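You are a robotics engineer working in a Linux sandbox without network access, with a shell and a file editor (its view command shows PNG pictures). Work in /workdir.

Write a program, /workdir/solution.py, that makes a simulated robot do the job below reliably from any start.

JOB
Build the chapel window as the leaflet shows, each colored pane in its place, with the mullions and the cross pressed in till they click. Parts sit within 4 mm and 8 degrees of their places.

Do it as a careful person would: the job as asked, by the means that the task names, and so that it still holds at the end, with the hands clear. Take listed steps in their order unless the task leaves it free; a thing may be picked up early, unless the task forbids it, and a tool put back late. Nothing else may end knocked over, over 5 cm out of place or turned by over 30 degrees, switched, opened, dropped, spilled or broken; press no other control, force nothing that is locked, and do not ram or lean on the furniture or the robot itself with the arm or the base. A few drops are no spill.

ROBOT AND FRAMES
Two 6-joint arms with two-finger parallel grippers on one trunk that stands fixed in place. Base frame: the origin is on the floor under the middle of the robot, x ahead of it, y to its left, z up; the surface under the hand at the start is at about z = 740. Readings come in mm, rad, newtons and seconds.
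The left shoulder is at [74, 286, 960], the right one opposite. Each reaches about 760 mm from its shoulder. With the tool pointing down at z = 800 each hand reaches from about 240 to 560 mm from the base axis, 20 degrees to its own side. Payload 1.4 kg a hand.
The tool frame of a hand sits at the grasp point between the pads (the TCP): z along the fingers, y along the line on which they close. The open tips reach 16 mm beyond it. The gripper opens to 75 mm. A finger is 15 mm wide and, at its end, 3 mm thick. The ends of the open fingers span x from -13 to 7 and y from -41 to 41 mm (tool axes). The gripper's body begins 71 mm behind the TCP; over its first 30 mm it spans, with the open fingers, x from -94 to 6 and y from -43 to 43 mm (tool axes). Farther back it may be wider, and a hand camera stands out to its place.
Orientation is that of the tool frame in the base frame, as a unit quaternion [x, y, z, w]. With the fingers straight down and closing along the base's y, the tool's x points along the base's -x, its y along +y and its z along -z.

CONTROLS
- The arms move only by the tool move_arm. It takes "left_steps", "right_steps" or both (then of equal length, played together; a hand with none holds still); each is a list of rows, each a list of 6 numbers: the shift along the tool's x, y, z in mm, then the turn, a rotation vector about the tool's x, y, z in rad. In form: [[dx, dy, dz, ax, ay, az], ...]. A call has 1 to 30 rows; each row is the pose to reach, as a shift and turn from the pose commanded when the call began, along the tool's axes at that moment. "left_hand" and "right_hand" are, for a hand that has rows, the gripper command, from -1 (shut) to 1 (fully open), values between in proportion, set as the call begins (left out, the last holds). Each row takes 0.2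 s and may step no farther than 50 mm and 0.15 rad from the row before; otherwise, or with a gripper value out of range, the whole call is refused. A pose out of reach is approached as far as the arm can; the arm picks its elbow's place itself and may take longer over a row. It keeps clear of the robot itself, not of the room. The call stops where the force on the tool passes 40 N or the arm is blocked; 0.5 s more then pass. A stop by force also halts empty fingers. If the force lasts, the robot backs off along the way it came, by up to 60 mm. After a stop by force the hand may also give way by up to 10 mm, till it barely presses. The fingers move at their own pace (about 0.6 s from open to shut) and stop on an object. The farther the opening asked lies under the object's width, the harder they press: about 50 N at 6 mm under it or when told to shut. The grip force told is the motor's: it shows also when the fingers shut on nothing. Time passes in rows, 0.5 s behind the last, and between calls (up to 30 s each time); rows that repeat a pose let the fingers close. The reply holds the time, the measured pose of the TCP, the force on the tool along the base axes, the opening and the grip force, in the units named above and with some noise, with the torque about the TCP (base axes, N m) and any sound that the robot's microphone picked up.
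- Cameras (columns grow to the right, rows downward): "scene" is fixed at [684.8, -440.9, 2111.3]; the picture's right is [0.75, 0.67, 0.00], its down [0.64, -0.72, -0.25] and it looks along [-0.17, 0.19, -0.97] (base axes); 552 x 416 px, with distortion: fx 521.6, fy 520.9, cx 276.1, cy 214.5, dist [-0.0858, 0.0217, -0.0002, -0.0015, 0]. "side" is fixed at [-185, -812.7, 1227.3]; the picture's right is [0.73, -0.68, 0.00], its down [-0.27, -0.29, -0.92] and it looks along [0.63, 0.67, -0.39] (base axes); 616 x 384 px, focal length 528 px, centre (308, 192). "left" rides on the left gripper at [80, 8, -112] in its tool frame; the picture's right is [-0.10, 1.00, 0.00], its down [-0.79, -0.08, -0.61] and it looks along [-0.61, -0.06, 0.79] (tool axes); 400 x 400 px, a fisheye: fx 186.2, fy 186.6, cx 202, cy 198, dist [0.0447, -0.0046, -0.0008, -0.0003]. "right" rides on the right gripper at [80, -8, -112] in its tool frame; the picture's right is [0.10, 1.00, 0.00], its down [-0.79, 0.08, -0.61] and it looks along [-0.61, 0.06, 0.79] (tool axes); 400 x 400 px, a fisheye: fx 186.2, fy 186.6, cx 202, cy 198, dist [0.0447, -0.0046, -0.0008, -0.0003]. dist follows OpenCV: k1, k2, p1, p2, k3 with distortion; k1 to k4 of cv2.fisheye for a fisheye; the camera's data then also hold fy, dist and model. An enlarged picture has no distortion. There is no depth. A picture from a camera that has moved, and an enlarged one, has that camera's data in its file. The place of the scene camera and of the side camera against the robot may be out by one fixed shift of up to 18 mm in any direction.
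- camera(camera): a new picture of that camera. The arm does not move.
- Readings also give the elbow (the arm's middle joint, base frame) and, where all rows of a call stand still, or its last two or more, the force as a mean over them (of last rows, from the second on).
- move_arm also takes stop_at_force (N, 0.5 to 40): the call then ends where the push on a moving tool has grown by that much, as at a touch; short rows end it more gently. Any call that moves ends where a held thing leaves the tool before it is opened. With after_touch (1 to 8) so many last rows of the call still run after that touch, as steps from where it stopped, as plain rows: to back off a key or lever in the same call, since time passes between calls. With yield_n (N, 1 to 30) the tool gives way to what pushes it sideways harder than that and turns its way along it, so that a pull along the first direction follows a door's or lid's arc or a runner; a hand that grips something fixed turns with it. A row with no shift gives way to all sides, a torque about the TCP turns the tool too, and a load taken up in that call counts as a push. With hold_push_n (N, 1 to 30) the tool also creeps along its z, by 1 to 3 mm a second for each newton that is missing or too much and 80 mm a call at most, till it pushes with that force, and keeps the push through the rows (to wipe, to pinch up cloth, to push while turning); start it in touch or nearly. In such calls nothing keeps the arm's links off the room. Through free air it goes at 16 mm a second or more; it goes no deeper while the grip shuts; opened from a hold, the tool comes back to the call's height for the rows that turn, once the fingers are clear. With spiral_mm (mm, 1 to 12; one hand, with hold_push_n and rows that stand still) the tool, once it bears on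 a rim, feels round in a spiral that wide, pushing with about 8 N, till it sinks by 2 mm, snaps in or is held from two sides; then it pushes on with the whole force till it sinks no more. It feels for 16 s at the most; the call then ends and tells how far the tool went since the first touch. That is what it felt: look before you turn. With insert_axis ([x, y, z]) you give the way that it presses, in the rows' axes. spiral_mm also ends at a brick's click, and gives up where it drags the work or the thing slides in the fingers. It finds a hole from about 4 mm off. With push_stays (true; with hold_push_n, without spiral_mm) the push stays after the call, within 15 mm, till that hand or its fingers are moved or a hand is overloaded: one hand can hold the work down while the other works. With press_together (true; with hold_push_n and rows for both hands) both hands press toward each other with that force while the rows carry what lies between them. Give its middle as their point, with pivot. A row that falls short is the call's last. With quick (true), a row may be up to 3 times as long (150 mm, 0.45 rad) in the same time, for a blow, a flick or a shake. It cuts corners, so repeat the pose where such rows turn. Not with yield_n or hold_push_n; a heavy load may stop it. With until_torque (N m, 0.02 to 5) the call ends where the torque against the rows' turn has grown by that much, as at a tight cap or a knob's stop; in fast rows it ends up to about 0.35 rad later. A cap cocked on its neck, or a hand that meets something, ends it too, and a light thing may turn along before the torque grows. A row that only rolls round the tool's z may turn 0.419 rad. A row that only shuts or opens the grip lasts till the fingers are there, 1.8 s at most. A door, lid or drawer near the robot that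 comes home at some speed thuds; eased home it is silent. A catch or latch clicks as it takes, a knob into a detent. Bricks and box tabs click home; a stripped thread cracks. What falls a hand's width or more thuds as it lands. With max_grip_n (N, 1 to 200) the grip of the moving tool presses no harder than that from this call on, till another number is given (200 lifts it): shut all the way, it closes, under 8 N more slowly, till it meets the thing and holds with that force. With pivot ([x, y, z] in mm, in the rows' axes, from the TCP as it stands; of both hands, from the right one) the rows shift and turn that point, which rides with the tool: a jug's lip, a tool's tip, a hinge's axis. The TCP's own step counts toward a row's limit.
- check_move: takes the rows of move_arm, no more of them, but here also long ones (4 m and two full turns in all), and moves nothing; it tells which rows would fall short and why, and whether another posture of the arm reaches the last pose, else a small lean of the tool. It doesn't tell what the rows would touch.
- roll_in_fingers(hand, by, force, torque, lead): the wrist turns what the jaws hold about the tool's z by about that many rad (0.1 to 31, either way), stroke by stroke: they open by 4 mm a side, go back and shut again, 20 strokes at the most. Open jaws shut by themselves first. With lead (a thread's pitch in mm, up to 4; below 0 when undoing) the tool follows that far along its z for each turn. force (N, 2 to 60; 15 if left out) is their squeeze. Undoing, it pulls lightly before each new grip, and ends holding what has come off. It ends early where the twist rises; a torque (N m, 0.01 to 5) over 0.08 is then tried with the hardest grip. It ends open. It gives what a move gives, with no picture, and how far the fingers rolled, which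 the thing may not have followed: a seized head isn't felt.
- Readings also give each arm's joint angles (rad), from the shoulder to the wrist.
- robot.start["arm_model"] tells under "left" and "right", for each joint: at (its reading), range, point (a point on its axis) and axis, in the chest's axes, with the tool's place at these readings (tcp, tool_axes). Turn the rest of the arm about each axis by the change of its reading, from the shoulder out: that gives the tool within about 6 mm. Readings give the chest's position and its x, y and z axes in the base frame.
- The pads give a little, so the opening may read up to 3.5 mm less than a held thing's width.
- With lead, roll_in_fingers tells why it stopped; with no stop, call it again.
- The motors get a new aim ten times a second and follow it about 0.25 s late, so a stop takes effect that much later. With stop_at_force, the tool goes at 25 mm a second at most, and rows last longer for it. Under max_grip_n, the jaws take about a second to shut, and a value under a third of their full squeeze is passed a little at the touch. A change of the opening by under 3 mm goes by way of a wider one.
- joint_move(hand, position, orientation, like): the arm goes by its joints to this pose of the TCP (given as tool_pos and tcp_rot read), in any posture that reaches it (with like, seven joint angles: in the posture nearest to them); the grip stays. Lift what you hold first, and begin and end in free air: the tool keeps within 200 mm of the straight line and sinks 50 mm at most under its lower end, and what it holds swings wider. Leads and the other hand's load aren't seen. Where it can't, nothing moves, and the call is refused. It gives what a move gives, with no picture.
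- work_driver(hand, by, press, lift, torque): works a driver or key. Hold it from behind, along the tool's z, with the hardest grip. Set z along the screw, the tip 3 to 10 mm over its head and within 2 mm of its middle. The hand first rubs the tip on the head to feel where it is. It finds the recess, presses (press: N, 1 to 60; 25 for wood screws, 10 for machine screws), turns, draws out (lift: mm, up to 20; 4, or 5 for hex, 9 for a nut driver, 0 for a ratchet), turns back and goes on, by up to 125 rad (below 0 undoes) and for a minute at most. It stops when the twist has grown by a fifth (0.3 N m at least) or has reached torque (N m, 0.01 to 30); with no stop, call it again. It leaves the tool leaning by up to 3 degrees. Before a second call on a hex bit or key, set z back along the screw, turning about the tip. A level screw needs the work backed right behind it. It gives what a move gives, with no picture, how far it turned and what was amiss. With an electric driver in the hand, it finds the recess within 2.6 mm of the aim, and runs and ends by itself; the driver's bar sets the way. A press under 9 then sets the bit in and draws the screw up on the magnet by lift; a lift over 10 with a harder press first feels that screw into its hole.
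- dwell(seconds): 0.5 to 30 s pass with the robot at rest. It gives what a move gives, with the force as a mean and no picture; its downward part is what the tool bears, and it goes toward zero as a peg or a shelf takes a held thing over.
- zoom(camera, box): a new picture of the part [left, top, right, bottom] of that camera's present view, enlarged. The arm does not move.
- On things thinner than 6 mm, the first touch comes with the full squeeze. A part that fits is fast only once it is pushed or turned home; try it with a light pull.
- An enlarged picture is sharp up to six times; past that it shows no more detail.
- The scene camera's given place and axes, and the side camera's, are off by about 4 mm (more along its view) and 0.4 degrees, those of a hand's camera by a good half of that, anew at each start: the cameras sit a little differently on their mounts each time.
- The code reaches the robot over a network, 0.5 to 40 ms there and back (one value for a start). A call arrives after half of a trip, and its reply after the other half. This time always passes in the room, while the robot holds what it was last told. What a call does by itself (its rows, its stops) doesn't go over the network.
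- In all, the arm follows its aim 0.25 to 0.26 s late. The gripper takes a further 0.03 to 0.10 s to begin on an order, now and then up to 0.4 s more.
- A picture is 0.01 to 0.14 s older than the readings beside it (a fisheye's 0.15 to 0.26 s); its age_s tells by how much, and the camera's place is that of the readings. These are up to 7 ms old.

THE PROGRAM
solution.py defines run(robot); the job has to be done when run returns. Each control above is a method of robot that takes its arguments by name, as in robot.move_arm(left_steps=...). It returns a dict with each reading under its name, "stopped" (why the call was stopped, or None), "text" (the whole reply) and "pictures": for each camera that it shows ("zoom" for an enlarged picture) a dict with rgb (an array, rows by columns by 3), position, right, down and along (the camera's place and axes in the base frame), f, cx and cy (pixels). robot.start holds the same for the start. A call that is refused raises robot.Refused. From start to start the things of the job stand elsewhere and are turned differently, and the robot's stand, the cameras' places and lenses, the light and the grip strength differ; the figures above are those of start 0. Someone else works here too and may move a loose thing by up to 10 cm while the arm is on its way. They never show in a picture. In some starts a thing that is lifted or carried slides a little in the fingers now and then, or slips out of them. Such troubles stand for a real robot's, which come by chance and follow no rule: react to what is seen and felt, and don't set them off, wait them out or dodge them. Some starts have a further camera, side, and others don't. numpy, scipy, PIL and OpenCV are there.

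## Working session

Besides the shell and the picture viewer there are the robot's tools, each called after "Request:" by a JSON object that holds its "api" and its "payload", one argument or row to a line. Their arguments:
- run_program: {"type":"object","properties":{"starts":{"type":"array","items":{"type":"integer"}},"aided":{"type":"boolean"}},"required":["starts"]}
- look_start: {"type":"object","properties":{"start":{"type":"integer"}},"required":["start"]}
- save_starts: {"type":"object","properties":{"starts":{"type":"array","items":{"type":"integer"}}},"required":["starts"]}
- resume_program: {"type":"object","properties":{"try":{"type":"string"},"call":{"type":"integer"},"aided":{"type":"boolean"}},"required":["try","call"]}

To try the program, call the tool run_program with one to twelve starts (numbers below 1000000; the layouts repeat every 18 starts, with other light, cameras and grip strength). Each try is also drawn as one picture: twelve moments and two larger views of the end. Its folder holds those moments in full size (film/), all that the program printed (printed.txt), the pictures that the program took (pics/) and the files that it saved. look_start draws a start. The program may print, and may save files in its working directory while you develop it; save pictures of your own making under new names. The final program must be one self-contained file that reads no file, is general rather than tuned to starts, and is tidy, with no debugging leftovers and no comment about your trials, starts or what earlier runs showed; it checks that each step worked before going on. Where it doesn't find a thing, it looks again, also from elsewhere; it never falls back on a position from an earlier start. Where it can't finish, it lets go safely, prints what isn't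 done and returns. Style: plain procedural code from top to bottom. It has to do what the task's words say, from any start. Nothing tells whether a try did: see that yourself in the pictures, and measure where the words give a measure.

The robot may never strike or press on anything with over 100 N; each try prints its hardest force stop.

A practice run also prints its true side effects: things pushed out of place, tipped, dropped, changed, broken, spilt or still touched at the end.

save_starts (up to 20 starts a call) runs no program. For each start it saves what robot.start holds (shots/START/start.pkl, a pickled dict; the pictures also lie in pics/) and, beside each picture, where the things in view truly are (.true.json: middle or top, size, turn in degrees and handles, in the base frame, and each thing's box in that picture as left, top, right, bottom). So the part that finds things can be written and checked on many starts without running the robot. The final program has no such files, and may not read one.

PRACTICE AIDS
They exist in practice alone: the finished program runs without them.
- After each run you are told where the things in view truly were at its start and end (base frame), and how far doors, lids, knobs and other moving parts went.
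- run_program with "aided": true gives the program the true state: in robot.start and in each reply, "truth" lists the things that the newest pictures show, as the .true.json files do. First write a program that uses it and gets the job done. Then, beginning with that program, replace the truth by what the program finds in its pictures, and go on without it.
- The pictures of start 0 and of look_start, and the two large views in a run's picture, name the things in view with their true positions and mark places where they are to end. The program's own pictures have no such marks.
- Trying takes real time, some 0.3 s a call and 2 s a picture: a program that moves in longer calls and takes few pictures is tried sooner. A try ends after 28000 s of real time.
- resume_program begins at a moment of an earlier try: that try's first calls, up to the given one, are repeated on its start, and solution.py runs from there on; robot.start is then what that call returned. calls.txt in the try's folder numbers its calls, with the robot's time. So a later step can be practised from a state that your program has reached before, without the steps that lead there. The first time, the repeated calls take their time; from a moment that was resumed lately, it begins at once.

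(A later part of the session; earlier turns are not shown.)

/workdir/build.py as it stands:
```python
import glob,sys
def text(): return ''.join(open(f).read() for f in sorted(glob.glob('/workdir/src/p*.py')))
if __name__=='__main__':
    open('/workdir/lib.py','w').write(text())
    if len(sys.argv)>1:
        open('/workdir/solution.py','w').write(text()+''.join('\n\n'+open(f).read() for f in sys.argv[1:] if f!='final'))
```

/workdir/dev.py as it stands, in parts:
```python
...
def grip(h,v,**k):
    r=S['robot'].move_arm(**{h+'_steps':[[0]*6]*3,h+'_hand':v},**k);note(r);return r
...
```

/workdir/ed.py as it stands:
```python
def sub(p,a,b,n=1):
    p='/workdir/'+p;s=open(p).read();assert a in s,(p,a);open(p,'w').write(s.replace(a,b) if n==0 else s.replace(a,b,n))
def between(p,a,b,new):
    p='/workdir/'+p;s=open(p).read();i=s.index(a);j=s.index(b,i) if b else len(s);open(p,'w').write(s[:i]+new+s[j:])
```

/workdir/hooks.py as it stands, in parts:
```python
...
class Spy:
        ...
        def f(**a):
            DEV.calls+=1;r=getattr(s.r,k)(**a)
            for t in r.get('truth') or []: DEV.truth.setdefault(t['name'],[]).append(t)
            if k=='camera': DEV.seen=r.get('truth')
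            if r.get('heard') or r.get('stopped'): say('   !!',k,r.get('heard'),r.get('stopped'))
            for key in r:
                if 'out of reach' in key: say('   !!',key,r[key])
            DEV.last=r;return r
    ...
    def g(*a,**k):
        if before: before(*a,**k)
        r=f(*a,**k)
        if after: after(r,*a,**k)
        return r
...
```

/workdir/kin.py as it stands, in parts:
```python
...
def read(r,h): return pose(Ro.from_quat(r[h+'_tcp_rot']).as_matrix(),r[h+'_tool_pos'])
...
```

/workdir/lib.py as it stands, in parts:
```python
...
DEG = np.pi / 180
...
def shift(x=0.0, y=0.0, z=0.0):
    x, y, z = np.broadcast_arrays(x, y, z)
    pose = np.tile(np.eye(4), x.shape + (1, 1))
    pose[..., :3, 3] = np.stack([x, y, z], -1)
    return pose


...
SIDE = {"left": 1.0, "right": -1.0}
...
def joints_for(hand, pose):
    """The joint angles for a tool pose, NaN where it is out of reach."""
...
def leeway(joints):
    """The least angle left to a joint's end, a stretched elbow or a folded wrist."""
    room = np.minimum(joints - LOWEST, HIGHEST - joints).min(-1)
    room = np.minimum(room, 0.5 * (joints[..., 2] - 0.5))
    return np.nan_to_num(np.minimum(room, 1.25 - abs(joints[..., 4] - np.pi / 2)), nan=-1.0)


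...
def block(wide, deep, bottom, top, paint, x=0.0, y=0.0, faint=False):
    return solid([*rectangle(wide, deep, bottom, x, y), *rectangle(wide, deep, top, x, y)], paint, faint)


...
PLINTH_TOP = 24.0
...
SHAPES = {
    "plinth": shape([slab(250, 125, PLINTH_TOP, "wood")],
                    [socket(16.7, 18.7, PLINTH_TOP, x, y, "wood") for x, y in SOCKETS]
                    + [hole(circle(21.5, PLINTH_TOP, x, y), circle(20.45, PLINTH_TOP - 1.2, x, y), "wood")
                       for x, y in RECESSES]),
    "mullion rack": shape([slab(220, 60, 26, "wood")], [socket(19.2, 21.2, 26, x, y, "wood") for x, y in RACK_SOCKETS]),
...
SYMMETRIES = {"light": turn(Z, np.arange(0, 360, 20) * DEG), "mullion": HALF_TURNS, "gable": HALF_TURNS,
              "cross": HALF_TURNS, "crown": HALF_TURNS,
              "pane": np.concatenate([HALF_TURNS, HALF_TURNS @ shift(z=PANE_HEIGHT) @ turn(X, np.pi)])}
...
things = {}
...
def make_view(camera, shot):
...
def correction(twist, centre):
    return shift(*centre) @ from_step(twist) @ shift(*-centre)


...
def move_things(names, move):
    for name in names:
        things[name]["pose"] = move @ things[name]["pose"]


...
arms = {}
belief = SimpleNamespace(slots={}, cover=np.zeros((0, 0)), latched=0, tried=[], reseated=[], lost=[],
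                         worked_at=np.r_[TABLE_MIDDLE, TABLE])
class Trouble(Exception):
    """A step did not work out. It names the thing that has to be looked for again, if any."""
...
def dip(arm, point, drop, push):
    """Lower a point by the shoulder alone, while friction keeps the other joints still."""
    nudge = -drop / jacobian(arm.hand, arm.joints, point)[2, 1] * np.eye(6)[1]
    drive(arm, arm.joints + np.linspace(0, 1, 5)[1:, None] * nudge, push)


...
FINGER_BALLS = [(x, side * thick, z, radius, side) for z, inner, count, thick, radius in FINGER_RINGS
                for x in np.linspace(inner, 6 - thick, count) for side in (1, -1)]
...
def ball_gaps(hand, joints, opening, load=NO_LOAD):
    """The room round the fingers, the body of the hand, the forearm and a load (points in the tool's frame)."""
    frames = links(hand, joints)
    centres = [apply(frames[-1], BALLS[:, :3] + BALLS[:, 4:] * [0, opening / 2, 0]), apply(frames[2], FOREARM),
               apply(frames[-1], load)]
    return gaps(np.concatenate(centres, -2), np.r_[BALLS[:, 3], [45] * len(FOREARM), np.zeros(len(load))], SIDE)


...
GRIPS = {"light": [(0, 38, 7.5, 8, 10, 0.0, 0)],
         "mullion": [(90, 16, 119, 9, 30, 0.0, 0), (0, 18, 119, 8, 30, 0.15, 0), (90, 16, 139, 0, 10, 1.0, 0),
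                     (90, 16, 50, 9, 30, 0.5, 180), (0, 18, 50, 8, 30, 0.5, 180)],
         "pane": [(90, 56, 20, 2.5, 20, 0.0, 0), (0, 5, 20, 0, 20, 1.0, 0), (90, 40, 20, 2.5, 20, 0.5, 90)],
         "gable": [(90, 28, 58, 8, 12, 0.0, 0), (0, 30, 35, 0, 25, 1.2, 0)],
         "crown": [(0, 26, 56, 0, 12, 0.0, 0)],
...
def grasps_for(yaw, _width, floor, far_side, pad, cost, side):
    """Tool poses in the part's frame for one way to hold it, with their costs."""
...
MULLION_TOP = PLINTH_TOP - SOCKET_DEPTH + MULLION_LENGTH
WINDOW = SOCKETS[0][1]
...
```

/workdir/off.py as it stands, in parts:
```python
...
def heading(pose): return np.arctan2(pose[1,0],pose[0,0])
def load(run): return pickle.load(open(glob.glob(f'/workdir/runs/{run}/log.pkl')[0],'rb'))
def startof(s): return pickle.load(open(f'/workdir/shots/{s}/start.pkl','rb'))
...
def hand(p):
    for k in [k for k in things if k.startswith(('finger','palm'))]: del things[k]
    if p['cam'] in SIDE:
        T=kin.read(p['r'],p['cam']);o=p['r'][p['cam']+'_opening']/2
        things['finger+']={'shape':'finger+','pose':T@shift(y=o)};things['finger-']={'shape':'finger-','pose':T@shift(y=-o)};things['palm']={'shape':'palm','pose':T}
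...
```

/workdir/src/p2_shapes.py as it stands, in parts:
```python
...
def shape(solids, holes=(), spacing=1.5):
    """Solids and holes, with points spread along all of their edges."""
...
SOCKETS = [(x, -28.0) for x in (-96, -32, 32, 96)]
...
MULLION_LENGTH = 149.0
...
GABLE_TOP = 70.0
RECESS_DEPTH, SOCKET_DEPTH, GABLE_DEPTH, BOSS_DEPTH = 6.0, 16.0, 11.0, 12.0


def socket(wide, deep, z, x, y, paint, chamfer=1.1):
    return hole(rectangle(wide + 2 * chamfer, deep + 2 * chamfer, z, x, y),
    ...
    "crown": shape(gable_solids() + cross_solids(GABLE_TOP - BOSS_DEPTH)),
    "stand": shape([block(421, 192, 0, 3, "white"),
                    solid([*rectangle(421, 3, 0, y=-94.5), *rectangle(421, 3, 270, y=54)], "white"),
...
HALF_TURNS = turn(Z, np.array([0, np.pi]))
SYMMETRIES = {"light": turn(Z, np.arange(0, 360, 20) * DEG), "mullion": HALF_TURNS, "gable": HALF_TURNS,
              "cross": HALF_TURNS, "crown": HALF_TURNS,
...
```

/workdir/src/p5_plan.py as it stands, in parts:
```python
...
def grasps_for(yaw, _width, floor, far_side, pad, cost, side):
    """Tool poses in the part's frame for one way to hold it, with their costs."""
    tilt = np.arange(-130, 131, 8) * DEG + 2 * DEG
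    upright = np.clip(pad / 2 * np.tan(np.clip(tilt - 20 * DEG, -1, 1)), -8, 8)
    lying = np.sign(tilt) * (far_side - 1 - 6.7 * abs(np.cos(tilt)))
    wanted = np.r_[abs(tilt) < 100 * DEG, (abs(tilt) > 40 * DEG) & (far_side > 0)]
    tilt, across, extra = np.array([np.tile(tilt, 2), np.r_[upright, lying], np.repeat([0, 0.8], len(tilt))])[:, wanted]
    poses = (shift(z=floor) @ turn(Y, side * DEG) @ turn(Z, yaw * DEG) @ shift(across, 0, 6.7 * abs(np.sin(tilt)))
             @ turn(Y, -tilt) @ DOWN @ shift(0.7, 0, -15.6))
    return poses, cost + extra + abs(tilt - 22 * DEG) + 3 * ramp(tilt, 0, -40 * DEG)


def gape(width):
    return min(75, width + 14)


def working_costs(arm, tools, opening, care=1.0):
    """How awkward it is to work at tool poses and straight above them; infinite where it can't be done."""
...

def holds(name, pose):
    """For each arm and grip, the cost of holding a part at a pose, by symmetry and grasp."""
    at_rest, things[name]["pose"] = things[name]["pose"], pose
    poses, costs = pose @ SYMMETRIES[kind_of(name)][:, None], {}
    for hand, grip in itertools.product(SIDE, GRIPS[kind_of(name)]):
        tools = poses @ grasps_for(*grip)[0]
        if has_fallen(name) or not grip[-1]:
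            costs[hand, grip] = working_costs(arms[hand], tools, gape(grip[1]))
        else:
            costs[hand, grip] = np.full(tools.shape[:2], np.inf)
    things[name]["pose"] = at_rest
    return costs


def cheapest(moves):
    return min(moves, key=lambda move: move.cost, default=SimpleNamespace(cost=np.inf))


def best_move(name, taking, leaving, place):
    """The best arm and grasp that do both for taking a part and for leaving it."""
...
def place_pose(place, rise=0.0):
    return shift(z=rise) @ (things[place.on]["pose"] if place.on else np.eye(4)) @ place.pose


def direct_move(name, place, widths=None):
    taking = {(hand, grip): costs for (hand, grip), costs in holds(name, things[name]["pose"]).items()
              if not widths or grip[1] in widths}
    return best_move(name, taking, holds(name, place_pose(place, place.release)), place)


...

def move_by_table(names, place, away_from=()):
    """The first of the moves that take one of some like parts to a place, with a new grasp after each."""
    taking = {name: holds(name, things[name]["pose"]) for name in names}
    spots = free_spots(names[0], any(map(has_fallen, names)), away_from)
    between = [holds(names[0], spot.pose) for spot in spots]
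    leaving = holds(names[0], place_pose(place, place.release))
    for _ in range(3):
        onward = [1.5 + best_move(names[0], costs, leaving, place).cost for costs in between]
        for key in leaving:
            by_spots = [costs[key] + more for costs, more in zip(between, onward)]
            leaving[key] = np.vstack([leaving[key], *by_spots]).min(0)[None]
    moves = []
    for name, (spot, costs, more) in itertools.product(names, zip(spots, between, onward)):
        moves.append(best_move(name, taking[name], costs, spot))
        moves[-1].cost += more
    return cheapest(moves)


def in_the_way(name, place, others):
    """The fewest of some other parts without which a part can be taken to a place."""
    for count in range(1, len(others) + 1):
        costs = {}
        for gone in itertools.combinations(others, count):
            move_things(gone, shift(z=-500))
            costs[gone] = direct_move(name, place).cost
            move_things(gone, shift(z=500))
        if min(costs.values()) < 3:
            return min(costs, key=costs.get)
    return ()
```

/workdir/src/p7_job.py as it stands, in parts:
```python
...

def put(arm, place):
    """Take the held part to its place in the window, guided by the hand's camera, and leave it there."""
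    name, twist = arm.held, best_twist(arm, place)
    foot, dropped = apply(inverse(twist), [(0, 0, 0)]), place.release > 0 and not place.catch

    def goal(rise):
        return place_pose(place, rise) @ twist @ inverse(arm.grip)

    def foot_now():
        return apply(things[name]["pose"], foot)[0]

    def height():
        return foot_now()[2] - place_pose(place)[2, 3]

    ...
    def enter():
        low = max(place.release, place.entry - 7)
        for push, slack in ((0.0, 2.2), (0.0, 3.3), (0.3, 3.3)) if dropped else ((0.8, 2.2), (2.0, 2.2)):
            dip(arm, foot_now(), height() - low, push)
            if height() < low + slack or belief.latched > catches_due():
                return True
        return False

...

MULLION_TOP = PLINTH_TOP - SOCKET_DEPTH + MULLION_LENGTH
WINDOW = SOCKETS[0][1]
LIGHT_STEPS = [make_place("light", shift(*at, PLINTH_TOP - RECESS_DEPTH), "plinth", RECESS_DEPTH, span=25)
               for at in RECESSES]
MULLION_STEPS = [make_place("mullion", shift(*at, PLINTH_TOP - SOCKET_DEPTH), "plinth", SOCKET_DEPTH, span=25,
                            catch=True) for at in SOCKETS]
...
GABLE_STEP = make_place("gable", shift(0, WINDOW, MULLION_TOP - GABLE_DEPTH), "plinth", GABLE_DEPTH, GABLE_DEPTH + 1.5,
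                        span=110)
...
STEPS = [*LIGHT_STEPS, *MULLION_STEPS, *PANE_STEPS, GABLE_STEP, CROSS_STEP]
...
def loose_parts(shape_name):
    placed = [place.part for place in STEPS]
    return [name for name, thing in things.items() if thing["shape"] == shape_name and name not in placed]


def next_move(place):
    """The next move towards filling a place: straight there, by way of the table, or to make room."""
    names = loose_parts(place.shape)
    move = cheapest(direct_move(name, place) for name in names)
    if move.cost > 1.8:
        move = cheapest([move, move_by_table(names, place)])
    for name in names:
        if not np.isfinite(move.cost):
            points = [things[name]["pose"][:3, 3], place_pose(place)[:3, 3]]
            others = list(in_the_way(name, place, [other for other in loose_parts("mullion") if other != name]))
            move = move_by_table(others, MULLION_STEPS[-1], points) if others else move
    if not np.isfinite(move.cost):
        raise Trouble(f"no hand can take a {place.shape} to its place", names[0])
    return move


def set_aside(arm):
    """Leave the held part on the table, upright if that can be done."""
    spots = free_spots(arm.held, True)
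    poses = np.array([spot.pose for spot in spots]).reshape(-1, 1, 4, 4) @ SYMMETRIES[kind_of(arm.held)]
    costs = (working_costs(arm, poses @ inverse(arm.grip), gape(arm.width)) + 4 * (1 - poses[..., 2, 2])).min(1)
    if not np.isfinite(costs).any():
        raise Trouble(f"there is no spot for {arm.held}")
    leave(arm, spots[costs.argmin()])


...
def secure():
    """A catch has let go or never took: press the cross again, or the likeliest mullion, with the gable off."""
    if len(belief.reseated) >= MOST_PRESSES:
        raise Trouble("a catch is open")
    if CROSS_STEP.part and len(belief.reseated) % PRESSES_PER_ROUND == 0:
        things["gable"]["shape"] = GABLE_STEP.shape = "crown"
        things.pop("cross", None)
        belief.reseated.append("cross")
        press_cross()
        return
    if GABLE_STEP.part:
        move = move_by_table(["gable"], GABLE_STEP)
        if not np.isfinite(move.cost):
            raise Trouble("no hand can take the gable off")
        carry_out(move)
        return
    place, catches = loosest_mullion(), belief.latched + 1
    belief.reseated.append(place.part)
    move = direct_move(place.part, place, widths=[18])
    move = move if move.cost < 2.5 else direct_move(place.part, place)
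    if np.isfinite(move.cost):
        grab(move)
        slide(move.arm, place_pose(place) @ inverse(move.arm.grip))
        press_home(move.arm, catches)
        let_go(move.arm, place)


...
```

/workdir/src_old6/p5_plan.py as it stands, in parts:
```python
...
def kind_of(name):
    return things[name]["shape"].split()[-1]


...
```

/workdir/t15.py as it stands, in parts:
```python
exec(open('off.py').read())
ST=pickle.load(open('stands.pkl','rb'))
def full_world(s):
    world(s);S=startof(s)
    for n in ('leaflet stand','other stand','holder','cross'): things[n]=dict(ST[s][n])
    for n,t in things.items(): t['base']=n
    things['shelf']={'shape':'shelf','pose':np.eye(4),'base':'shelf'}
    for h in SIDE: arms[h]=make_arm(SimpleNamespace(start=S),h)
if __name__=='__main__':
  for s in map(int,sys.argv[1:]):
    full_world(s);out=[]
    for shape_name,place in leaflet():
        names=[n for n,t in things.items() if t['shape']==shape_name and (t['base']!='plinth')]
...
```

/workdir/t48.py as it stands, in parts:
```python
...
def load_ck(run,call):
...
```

```bash
cd /workdir && python3 - <<'E'
from ed import sub,between
sub('src/p7_job.py','''        for push, slack in ((0.0, 2.2), (0.0, 3.3), (0.3, 3.3)) if dropped else ((0.8, 2.2), (2.0, 2.2)):
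            dip(arm, foot_now(), height() - low, push)
''','''        for beyond, push, slack in DIPS.get(kind_of(name), [(0, 0.8, 2.2), (0, 2.0, 2.2)]):
            dip(arm, foot_now(), height() - low + beyond, push)
''')
sub('src/p7_job.py','''def put(arm, place):''','''# The tries at lowering a part that is let fall: how far past its mark to aim, the push, and how far short will do.
# A pane has to be inside its grooves, but only just: deeper down it would lever a mullion out of its catch.
DIPS = {"pane": [(beyond, 0, 2.2) for beyond in (-2.0, -0.7, 0.6, 1.9, 3.5)],
        "gable": [(0, 0, 2.2), (0, 0, 3.3), (0, 0.3, 3.3)]}


def put(arm, place):''')
sub('src/p2_shapes.py','np.arange(0, 360, 20) * DEG), "mullion"','np.arange(0, 360, 10) * DEG), "mullion"')
sub('src/p5_plan.py','tilt = np.arange(-130, 131, 8) * DEG + 2 * DEG','tilt = np.r_[np.arange(-128, 129, 8), 36, 44, 52] * DEG')
sub('src/p5_plan.py','def holds(name, pose):','def holds(name, pose, care):')
sub('src/p5_plan.py','working_costs(arms[hand], tools, gape(grip[1]))','working_costs(arms[hand], tools, gape(grip[1]), care)')
sub('src/p5_plan.py','''def direct_move(name, place, widths=None):
    taking = {(hand, grip): costs for (hand, grip), costs in holds(name, things[name]["pose"]).items()
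              if not widths or grip[1] in widths}
    return best_move(name, taking, holds(name, place_pose(place, place.release)), place)''',
'''def direct_move(name, place, care=1.0, widths=None):
    taking = {(hand, grip): costs for (hand, grip), costs in holds(name, things[name]["pose"], care).items()
              if not widths or grip[1] in widths}
    return best_move(name, taking, holds(name, place_pose(place, place.release), care), place)''')
sub('src/p5_plan.py','def move_by_table(names, place, away_from=()):','def move_by_table(names, place, care=1.0, away_from=()):')
sub('src/p5_plan.py','''    taking = {name: holds(name, things[name]["pose"]) for name in names}
''','''    taking = {name: holds(name, things[name]["pose"], care) for name in names}
    if not any(np.isfinite(costs).any() for ways in taking.values() for costs in ways.values()):
        return cheapest([])
''')
sub('src/p5_plan.py','''    between = [holds(names[0], spot.pose) for spot in spots]
    leaving = holds(names[0], place_pose(place, place.release))''','''    between = [holds(names[0], spot.pose, 1.0) for spot in spots]
    leaving = holds(names[0], place_pose(place, place.release), care)''')
s=open('src/p5_plan.py').read()
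a=s.index('def in_the_way')
s=s[:a]+'''def in_the_way(name, place, others, care):
    """Those of some other parts that are best taken away, so that a part can be taken to a place."""
    costs = {(): np.inf}
    for gone in (gone for count in range(len(others)) for gone in itertools.combinations(others, count + 1)):
        move_things(gone, shift(z=-500))
        costs[gone] = direct_move(name, place, care).cost + 0.7 * len(gone)
        move_things(gone, shift(z=500))
    return list(min(costs, key=costs.get))
'''
open('src/p5_plan.py','w').write(s)
s=open('src/p7_job.py').read()
a=s.index('def next_move');b=s.index('def set_aside')
s=s[:a]+'''def next_move(place):
    """The next move towards filling a place: straight there, by way of the table, or to make room."""
    names = loose_parts(place.shape)
    for care in (1.0, 0.3):
        move = cheapest(direct_move(name, place, care) for name in names)
        if move.cost > 1.8:
            move = cheapest([move, move_by_table(names, place, care)])
        for name in names:
            if not np.isfinite(move.cost):
                points = [things[name]["pose"][:3, 3], place_pose(place)[:3, 3]]
                others = in_the_way(name, place, [other for other in loose_parts("mullion") if other != name], care)
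                move = move_by_table(others, MULLION_STEPS[-1], care, points) if others else move
        if np.isfinite(move.cost):
            return move
    raise Trouble(f"no hand can take a {place.shape} to its place", names[0])


'''+s[b:]
s=s.replace('''        move = move_by_table(["gable"], GABLE_STEP)
        if not''','''        move = move_by_table(["gable"], GABLE_STEP)
        move = move if np.isfinite(move.cost) else move_by_table(["gable"], GABLE_STEP, care=0.3)
        if not''')
open('src/p7_job.py','w').write(s)
E
python3 unused.py; cat > t64.py <<'E'
# whole-job plans from a checkpoint, or from perturbed layouts
exec(open('t15.py').read().split("if __name__")[0])
import multiprocessing as mp
def whole():
    out=[];worst=0
    for place in STEPS:
        if place.part: continue
        o=''
        for _ in range(8):
            try: move=next_move(place)
            except Trouble as e: o+='--';break
            o+='%s%s%d/%d(%.1f)'%('' if move.place is place else '['+move.name[0]+move.name[-1]+']',move.arm.hand[0],move.grip[1],round(np.arccos(-move.grasp[2,2])/DEG),move.cost)
            things[move.name].update(base='plinth' if move.place.on else move.name,pose=place_pose(move.place));move.place.part=move.name
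            if place.part: break
        if not place.part: o+='FAIL';n=loose_parts(place.shape)[0];place.part=n;things[n].update(pose=place_pose(place),base='plinth')
        out.append(o)
    things['gable']['shape']=GABLE_STEP.shape='crown';things.pop('cross');m=move_by_table(['gable'],GABLE_STEP)
    if not np.isfinite(m.cost): m=move_by_table(['gable'],GABLE_STEP,.3)
    GABLE_STEP.shape='gable'
    return out+['CROWN %.1f'%m.cost]
def perturbed(k):
    global scene_view
    s=k%18;full_world(s);belief.tried.clear();g=np.random.default_rng(k);t=time.time()
    for p in STEPS: p.part=None
    V=make_view('scene',startof(s)['pictures']['scene']);V['maps']={'table':np.ones(V['rgb'].shape[:2],np.float32)};scene_view=lambda:V
    for a in arms.values(): a.offset=g.normal(size=6)*[.02,.02,.02,.035,.035,.035]
    for key in ('plinth','pane','mullion','gable','light0','light1',('holder','cross')):
        N=[n for n in things if n.startswith(key)];c=things[N[0]]['pose'][:3,3]
        move_things(N,correction(np.r_[g.normal(size=2)*SD,0,0,0,g.normal()*SD/150],c))
    out=whole();return '%d %.0fs '%(k,time.time()-t)+' '.join(o for o in out if 'FAIL' in o or '[m' in o or 'CROWN' in o or any(float(x[:3])>2.5 for x in o.split('(')[1:]))
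if __name__=='__main__':
    if sys.argv[1]=='ck':
        exec(open('t48.py').read().split("if __name__")[0].split('\n',1)[1]);load_ck(sys.argv[2],int(sys.argv[3]))
        for p,n in zip(STEPS,pickle.load(open(f'runs/{sys.argv[2]}/ck{int(sys.argv[3]):04d}.pkl','rb'))[5]): p.part=n
        t=time.time();print(' '.join(whole()),'%.0fs'%(time.time()-t))
    else:
        SD=float(sys.argv[1])
        with mp.Pool(2) as p:
            for r in p.imap(perturbed,range(int(sys.argv[2]),int(sys.argv[3]))): print(r,flush=True)
E
python3 t64.py ck 035_start64 59
```

```text
unused run
grasps_for unused local _width
[m3]l16/24(2.1)l38/36(2.5) l18/24(0.2) [m2]l16/24(1.7)l18/24(0.2) [m1]l16/24(2.0)l18/24(0.5) [m4]l16/32(2.4)r16/64(0.7) r56/44(0.4) r56/44(0.8) [p2]r56/24(3.0)l5/40(1.4) r56/44(0.4) r56/44(1.5) r56/52(1.5) r56/44(0.4) r56/48(0.6) [p1]r56/24(2.9)l5/40(1.3) l30/32(1.4) l10/40(0.4) CROWN 3.6 89s
```

```bash
cd /workdir && (timeout 1500 python3 t64.py 8 0 18 > a.txt 2>&1 &) ; sleep 560; cat a.txt
```

```text
0 8s CROWN 3.6
1 25s CROWN 3.6
2 7s --FAIL CROWN 3.6
3 54s CROWN 6.8
4 6s CROWN 3.6
5 11s CROWN 3.6
6 121s [m2]l16/32(1.8)[m1]l16/40(1.9)l38/40(1.8) CROWN inf
7 10s CROWN 3.6
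8 33s CROWN 3.8
9 42s [p6]r56/16(3.7)r56/44(0.4) [p2]r5/24(3.1)l56/24(0.6) [p1]r5/24(2.8)r56/36(0.2) [p0]r56/16(4.2)r56/48(0.8) l5/44(2.8) [p4]r56/16(4.2)r56/48(0.8) CROWN 3.6
10 91s [m1]l16/24(2.0)l38/36(2.2) [m3]l16/24(1.8)l18/24(0.2) [m0]l16/24(2.2)r16/56(0.6) [p3]r56/24(2.9)l5/36(1.3) r56/48(2.7) CROWN 3.6
11 6s CROWN 3.6
12 29s CROWN 3.9
13 6s CROWN 3.6
14 15s CROWN 3.6
15 27s r5/40(2.7) CROWN 3.6
16 6s CROWN 3.6
17 6s CROWN 3.6
```

```bash
cd /workdir && sed -i "s/o+='FAIL';n=loose_parts(place.shape)\[0\];/n=loose_parts(place.shape)[0];o+='FAIL %s %s->%s'%(n,things[n]['pose'][:2,3].round(),place_pose(place)[:2,3].round());/" t64.py && python3 t64.py 8 2 3 && timeout 560 python3 t64.py 8 18 54 | grep "FAIL\|inf"
```

```text
2 7s --FAIL gable [616.   2.]->[436.  14.] CROWN 3.6
```

```bash
cd /workdir && cat > t65.py <<'E'
exec(open('t64.py').read().split("if __name__=='__main__':\n    if sys.argv[1]=='ck'")[0])
SD=8
def whole(): return []
perturbed(2)
for k in ('gable','plinth','leaflet stand','other stand','holder'): print(k,things[k]['pose'][:3,3].round(),round(heading(things[k]['pose'])/DEG))
for place in STEPS[:-2]:
    n=loose_parts(place.shape)[0];place.part=n;things[n].update(pose=place_pose(place),base='plinth')
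for hand in SIDE:
  arm=arms[hand];print(hand,arm.offset)
  for grip in GRIPS['gable']:
    poses,c=grasps_for(*grip);tilt=np.arccos(-poses[:,2,2])/DEG
    tools=things['gable']['pose']@SYMMETRIES['gable'][:,None]@poses
    J=joints_for(hand,shift(z=np.array([0,16,55])[:,None,None])@tools);room=leeway(J-arm.offset).min(0)
    G=ball_gaps(hand,np.nan_to_num(J),gape(grip[1]));f,b=[p.min((0,3)) for p in np.split(G,[len(FINGER_BALLS)],-1)]
    for s in range(2): print(grip[1],s,' '.join('%d:%.2f/%.0f/%.0f'%x for x in sorted(zip(tilt.round(),room[s],f[s],b[s])) if x[1]>-.1 and x[0]<80))
full_world(2);print([(k,things[k]['pose'][:3,3].round(),round(heading(things[k]['pose'])/DEG)) for k in ('gable','plinth')])
E
python3 t65.py
```

```text
gable [616.   2. 740.] 81
plinth [464.  13. 740.] -94
leaflet stand [ 810. -201.  740.] -93
other stand [819. 259. 740.] 90
holder [489. 262. 740.] 33
left [ 0.004 -0.01  -0.008 -0.085  0.063  0.04 ]
28 0 
28 1 40:0.09/6/-1 44:0.20/6/-3 44:0.21/6/-3 48:0.29/6/-5 48:0.29/6/-5 52:0.35/6/-5 52:0.35/6/-6 56:0.41/6/-5 56:0.41/5/-7 64:0.49/5/-9 64:0.50/5/-11 72:0.55/5/-27 72:0.56/5/-27
30 0 
30 1 
right [-0.007  0.015  0.006 -0.019  0.034 -0.011]
28 0 
28 1 44:-0.01/6/-3 44:-0.01/6/-3 48:0.12/6/-5 48:0.13/6/-5 52:0.21/6/-5 52:0.21/6/-6 56:0.27/5/-5 56:0.28/6/-7 64:0.37/5/-9 64:0.38/5/-11 72:0.44/5/-27 72:0.45/5/-27
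30 0 56:0.00/4/12 64:0.17/3/-6 72:0.17/3/-26
30 1 40:-0.08/2/22
[('gable', array([614.,  -1., 740.]), 80), ('plinth', array([467.,  19., 740.]), -95)]
```

```bash
cd /workdir && cat > t66.py <<'E'
exec(open('t15.py').read().split("if __name__")[0])
SHAPES['window']=shape([block(208,18,PLINTH_TOP,MULLION_TOP,'brown',y=WINDOW,faint=True)]) if 0 else shape([block(208,18,PLINTH_TOP,MULLION_TOP,'brown',y=WINDOW)])
def ease(name):
    return min((c+grasps_for(*g)[1]).min() for (h,g),c in holds(name,things[name]['pose'],1.0).items())
for s in range(18):
    full_world(s)
    for n in list(things):
        if n.startswith(('mullion','light')) and n!='mullion rack': del things[n]
    N=['gable','cross']+['pane%d'%k for k in range(9)]
    a=[ease(n) for n in N];things['window']={'shape':'window','pose':things['plinth']['pose'],'base':'plinth'};b=[ease(n) for n in N]
    print(s,'gable %.1f %.1f cross %.1f %.1f'%(a[0],b[0],a[1],b[1]),'panes %.1f %.1f'%(max(a[2:]),max(b[2:])),things['gable']['pose'][:2,3].round(),things['cross']['pose'][:2,3].round())
E
python3 t66.py
```

```text
0 gable 0.2 0.2 cross 0.0 0.0 panes 1.0 1.0 [ 287. -115.] [419. 174.]
1 gable 0.2 0.2 cross 0.0 0.0 panes 0.0 0.0 [309.  -8.] [335. 186.]
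2 gable 0.5 4.0 cross 0.0 0.0 panes 0.0 0.0 [614.  -1.] [482. 261.]
3 gable 0.0 0.0 cross 0.1 0.1 panes 0.0 0.0 [375. 142.] [335. 324.]
4 gable 0.2 0.2 cross 0.1 0.1 panes 1.0 1.0 [266.  -7.] [320. 171.]
5 gable 0.2 0.2 cross 0.0 0.0 panes 0.0 0.0 [ 252. -160.] [392. 327.]
6 gable 0.0 0.0 cross 0.0 0.0 panes 0.3 0.3 [413. 153.] [497. 420.]
7 gable 0.2 0.2 cross 0.1 0.1 panes 0.5 0.5 [220.   3.] [323. 183.]
8 gable 0.2 0.2 cross 0.0 0.0 panes 0.0 0.0 [261. 151.] [368. 390.]
9 gable 0.2 0.2 cross 0.1 0.1 panes 1.9 1.9 [274. -36.] [260. 177.]
10 gable 0.2 0.2 cross 0.0 0.0 panes 0.3 0.3 [308.  21.] [458. 294.]
11 gable 0.2 0.2 cross 0.1 0.1 panes 0.0 0.0 [272. -69.] [329. 120.]
12 gable 0.0 0.2 cross 0.0 0.0 panes 0.0 0.0 [386.  25.] [407. 342.]
13 gable 0.1 0.2 cross 0.3 0.3 panes 1.0 1.0 [ 263. -104.] [224. 141.]
14 gable 0.2 0.2 cross 0.1 0.1 panes 0.0 0.0 [ 279. -129.] [299. 228.]
15 gable 0.2 0.2 cross 0.0 0.0 panes 0.4 0.4 [278. -88.] [359. 282.]
16 gable 0.0 0.0 cross 0.1 0.1 panes 0.0 0.0 [338.   2.] [266. 219.]
17 gable 0.2 0.2 cross 0.0 0.0 panes 0.4 0.4 [290.  26.] [380. 249.]
```

```bash
cd /workdir && python3 - <<'E'
from ed import sub,between
sub('src/p7_job.py','''MULLION_TOP = PLINTH_TOP - SOCKET_DEPTH + MULLION_LENGTH
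WINDOW = SOCKETS[0][1]
''','')
sub('src/p2_shapes.py','''RECESS_DEPTH, SOCKET_DEPTH, GABLE_DEPTH, BOSS_DEPTH = 6.0, 16.0, 11.0, 12.0
''','''RECESS_DEPTH, SOCKET_DEPTH, GABLE_DEPTH, BOSS_DEPTH = 6.0, 16.0, 11.0, 12.0
MULLION_TOP = PLINTH_TOP - SOCKET_DEPTH + MULLION_LENGTH
WINDOW = SOCKETS[0][1]
''')
sub('src/p2_shapes.py','''    "stand": shape(''','''    "window": shape([block(208, 18, PLINTH_TOP, MULLION_TOP, "brown", y=WINDOW, faint=True)]),
    "stand": shape(''')
sub('src/p7_job.py','''def next_move(place):
    """The next move towards filling a place: straight there, by way of the table, or to make room."""
    names = loose_parts(place.shape)
''','''def cost_of_taking(name):
    ways = holds(name, things[name]["pose"], 1.0)
    return min((costs + grasps_for(*grip)[1]).min() for (_, grip), costs in ways.items())


def behind_the_window(name):
    """Whether the window, once it stands, will be in the way of taking a part."""
    unhindered = cost_of_taking(name)
    things["window"] = {"shape": "window", "pose": things["plinth"]["pose"], "base": "window"}
    hindered = cost_of_taking(name)
    del things["window"]
    return hindered > unhindered + 1.5


def next_move(place):
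    """The next move towards filling a place: straight there, by way of the table, or to make room."""
    if place is MULLION_STEPS[0] and sum(name == "gable" for name, *_ in belief.tried) < 3 and behind_the_window("gable"):
        move = move_by_table(["gable"], GABLE_STEP)
        if np.isfinite(move.cost):
            return move
    names = loose_parts(place.shape)
''')
sub('src/p7_job.py','''    if place is MULLION_STEPS[0] and sum(name == "gable" for name, *_ in belief.tried) < 3 and behind_the_window("gable"):
''','''    gable_moves = sum(name == "gable" for name, _, _ in belief.tried)
    if place is MULLION_STEPS[0] and gable_moves < 3 and behind_the_window("gable"):
''')
E
python3 unused.py; sed -i "s/if 'FAIL' in o or '\[m' in o/if 'FAIL' in o or '[m' in o or '[g' in o/; s/'\['+move.name\[0\]+move.name\[-1\]+'\]'/'['+move.name[0]+move.name[-1]+'@%d,%d]'%tuple(move.place.pose[:2,3])/" t64.py; for k in 2 20 38; do python3 t64.py 8 $k $((k+1)); done; ls runs/033_start56/ck* | head -5; grep "=====" runs/033_start56/dev.txt | head -4;  grep "===== gable" runs/033_start56/dev.txt
```

```text
unused run
grasps_for unused local _width
2 14s [ge@421,510]l28/48(2.3)l16/32(0.2) CROWN 3.6
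20 12s CROWN 3.6
38 12s [ge@439,440]l28/52(2.3)l16/32(0.2) CROWN 3.6
runs/033_start56/ck0000.pkl
runs/033_start56/ck0034.pkl
runs/033_start56/ck0038.pkl
runs/033_start56/ck0065.pkl
runs/033_start56/ck0072.pkl
[38 131s] ===== light 1 light -> plinth left 38 tilt 24 cost 0.03
[65 202s] ===== light 2 light -> plinth left 38 tilt 24 cost 0.09
[83 264s] ===== light 2 light -> plinth left 38 tilt 24 cost 0.58
[129 394s] ===== mullion 4 mullion -> plinth left 16 tilt 32 cost 0.17
[635 1712s] ===== gable gable -> plinth right 30 tilt 56 cost 4.70
```

```bash
cd /workdir && ls runs/033_start56/ck* | sed -n 5,9p; python3 t64.py ck 033_start56 129; python3 build.py hooks.py && cd /tmp && python3 -c "
import sys;sys.path.insert(0,'/workdir');import solution;print(len(solution.STEPS))"; cd /workdir
```

```text
runs/033_start56/ck0072.pkl
runs/033_start56/ck0083.pkl
runs/033_start56/ck0129.pkl
runs/033_start56/ck0162.pkl
runs/033_start56/ck0193.pkl
l16/32(0.2) l16/32(0.2) l16/36(0.2) l16/40(0.3) r56/48(0.6) r56/36(0.3) r56/24(0.0) r56/48(0.6) r56/36(0.3) r56/24(0.0) r56/48(0.7) r56/36(0.3) r56/24(0.0) l28/48(1.7) l38/40(0.3) CROWN 3.6 3s
17
```

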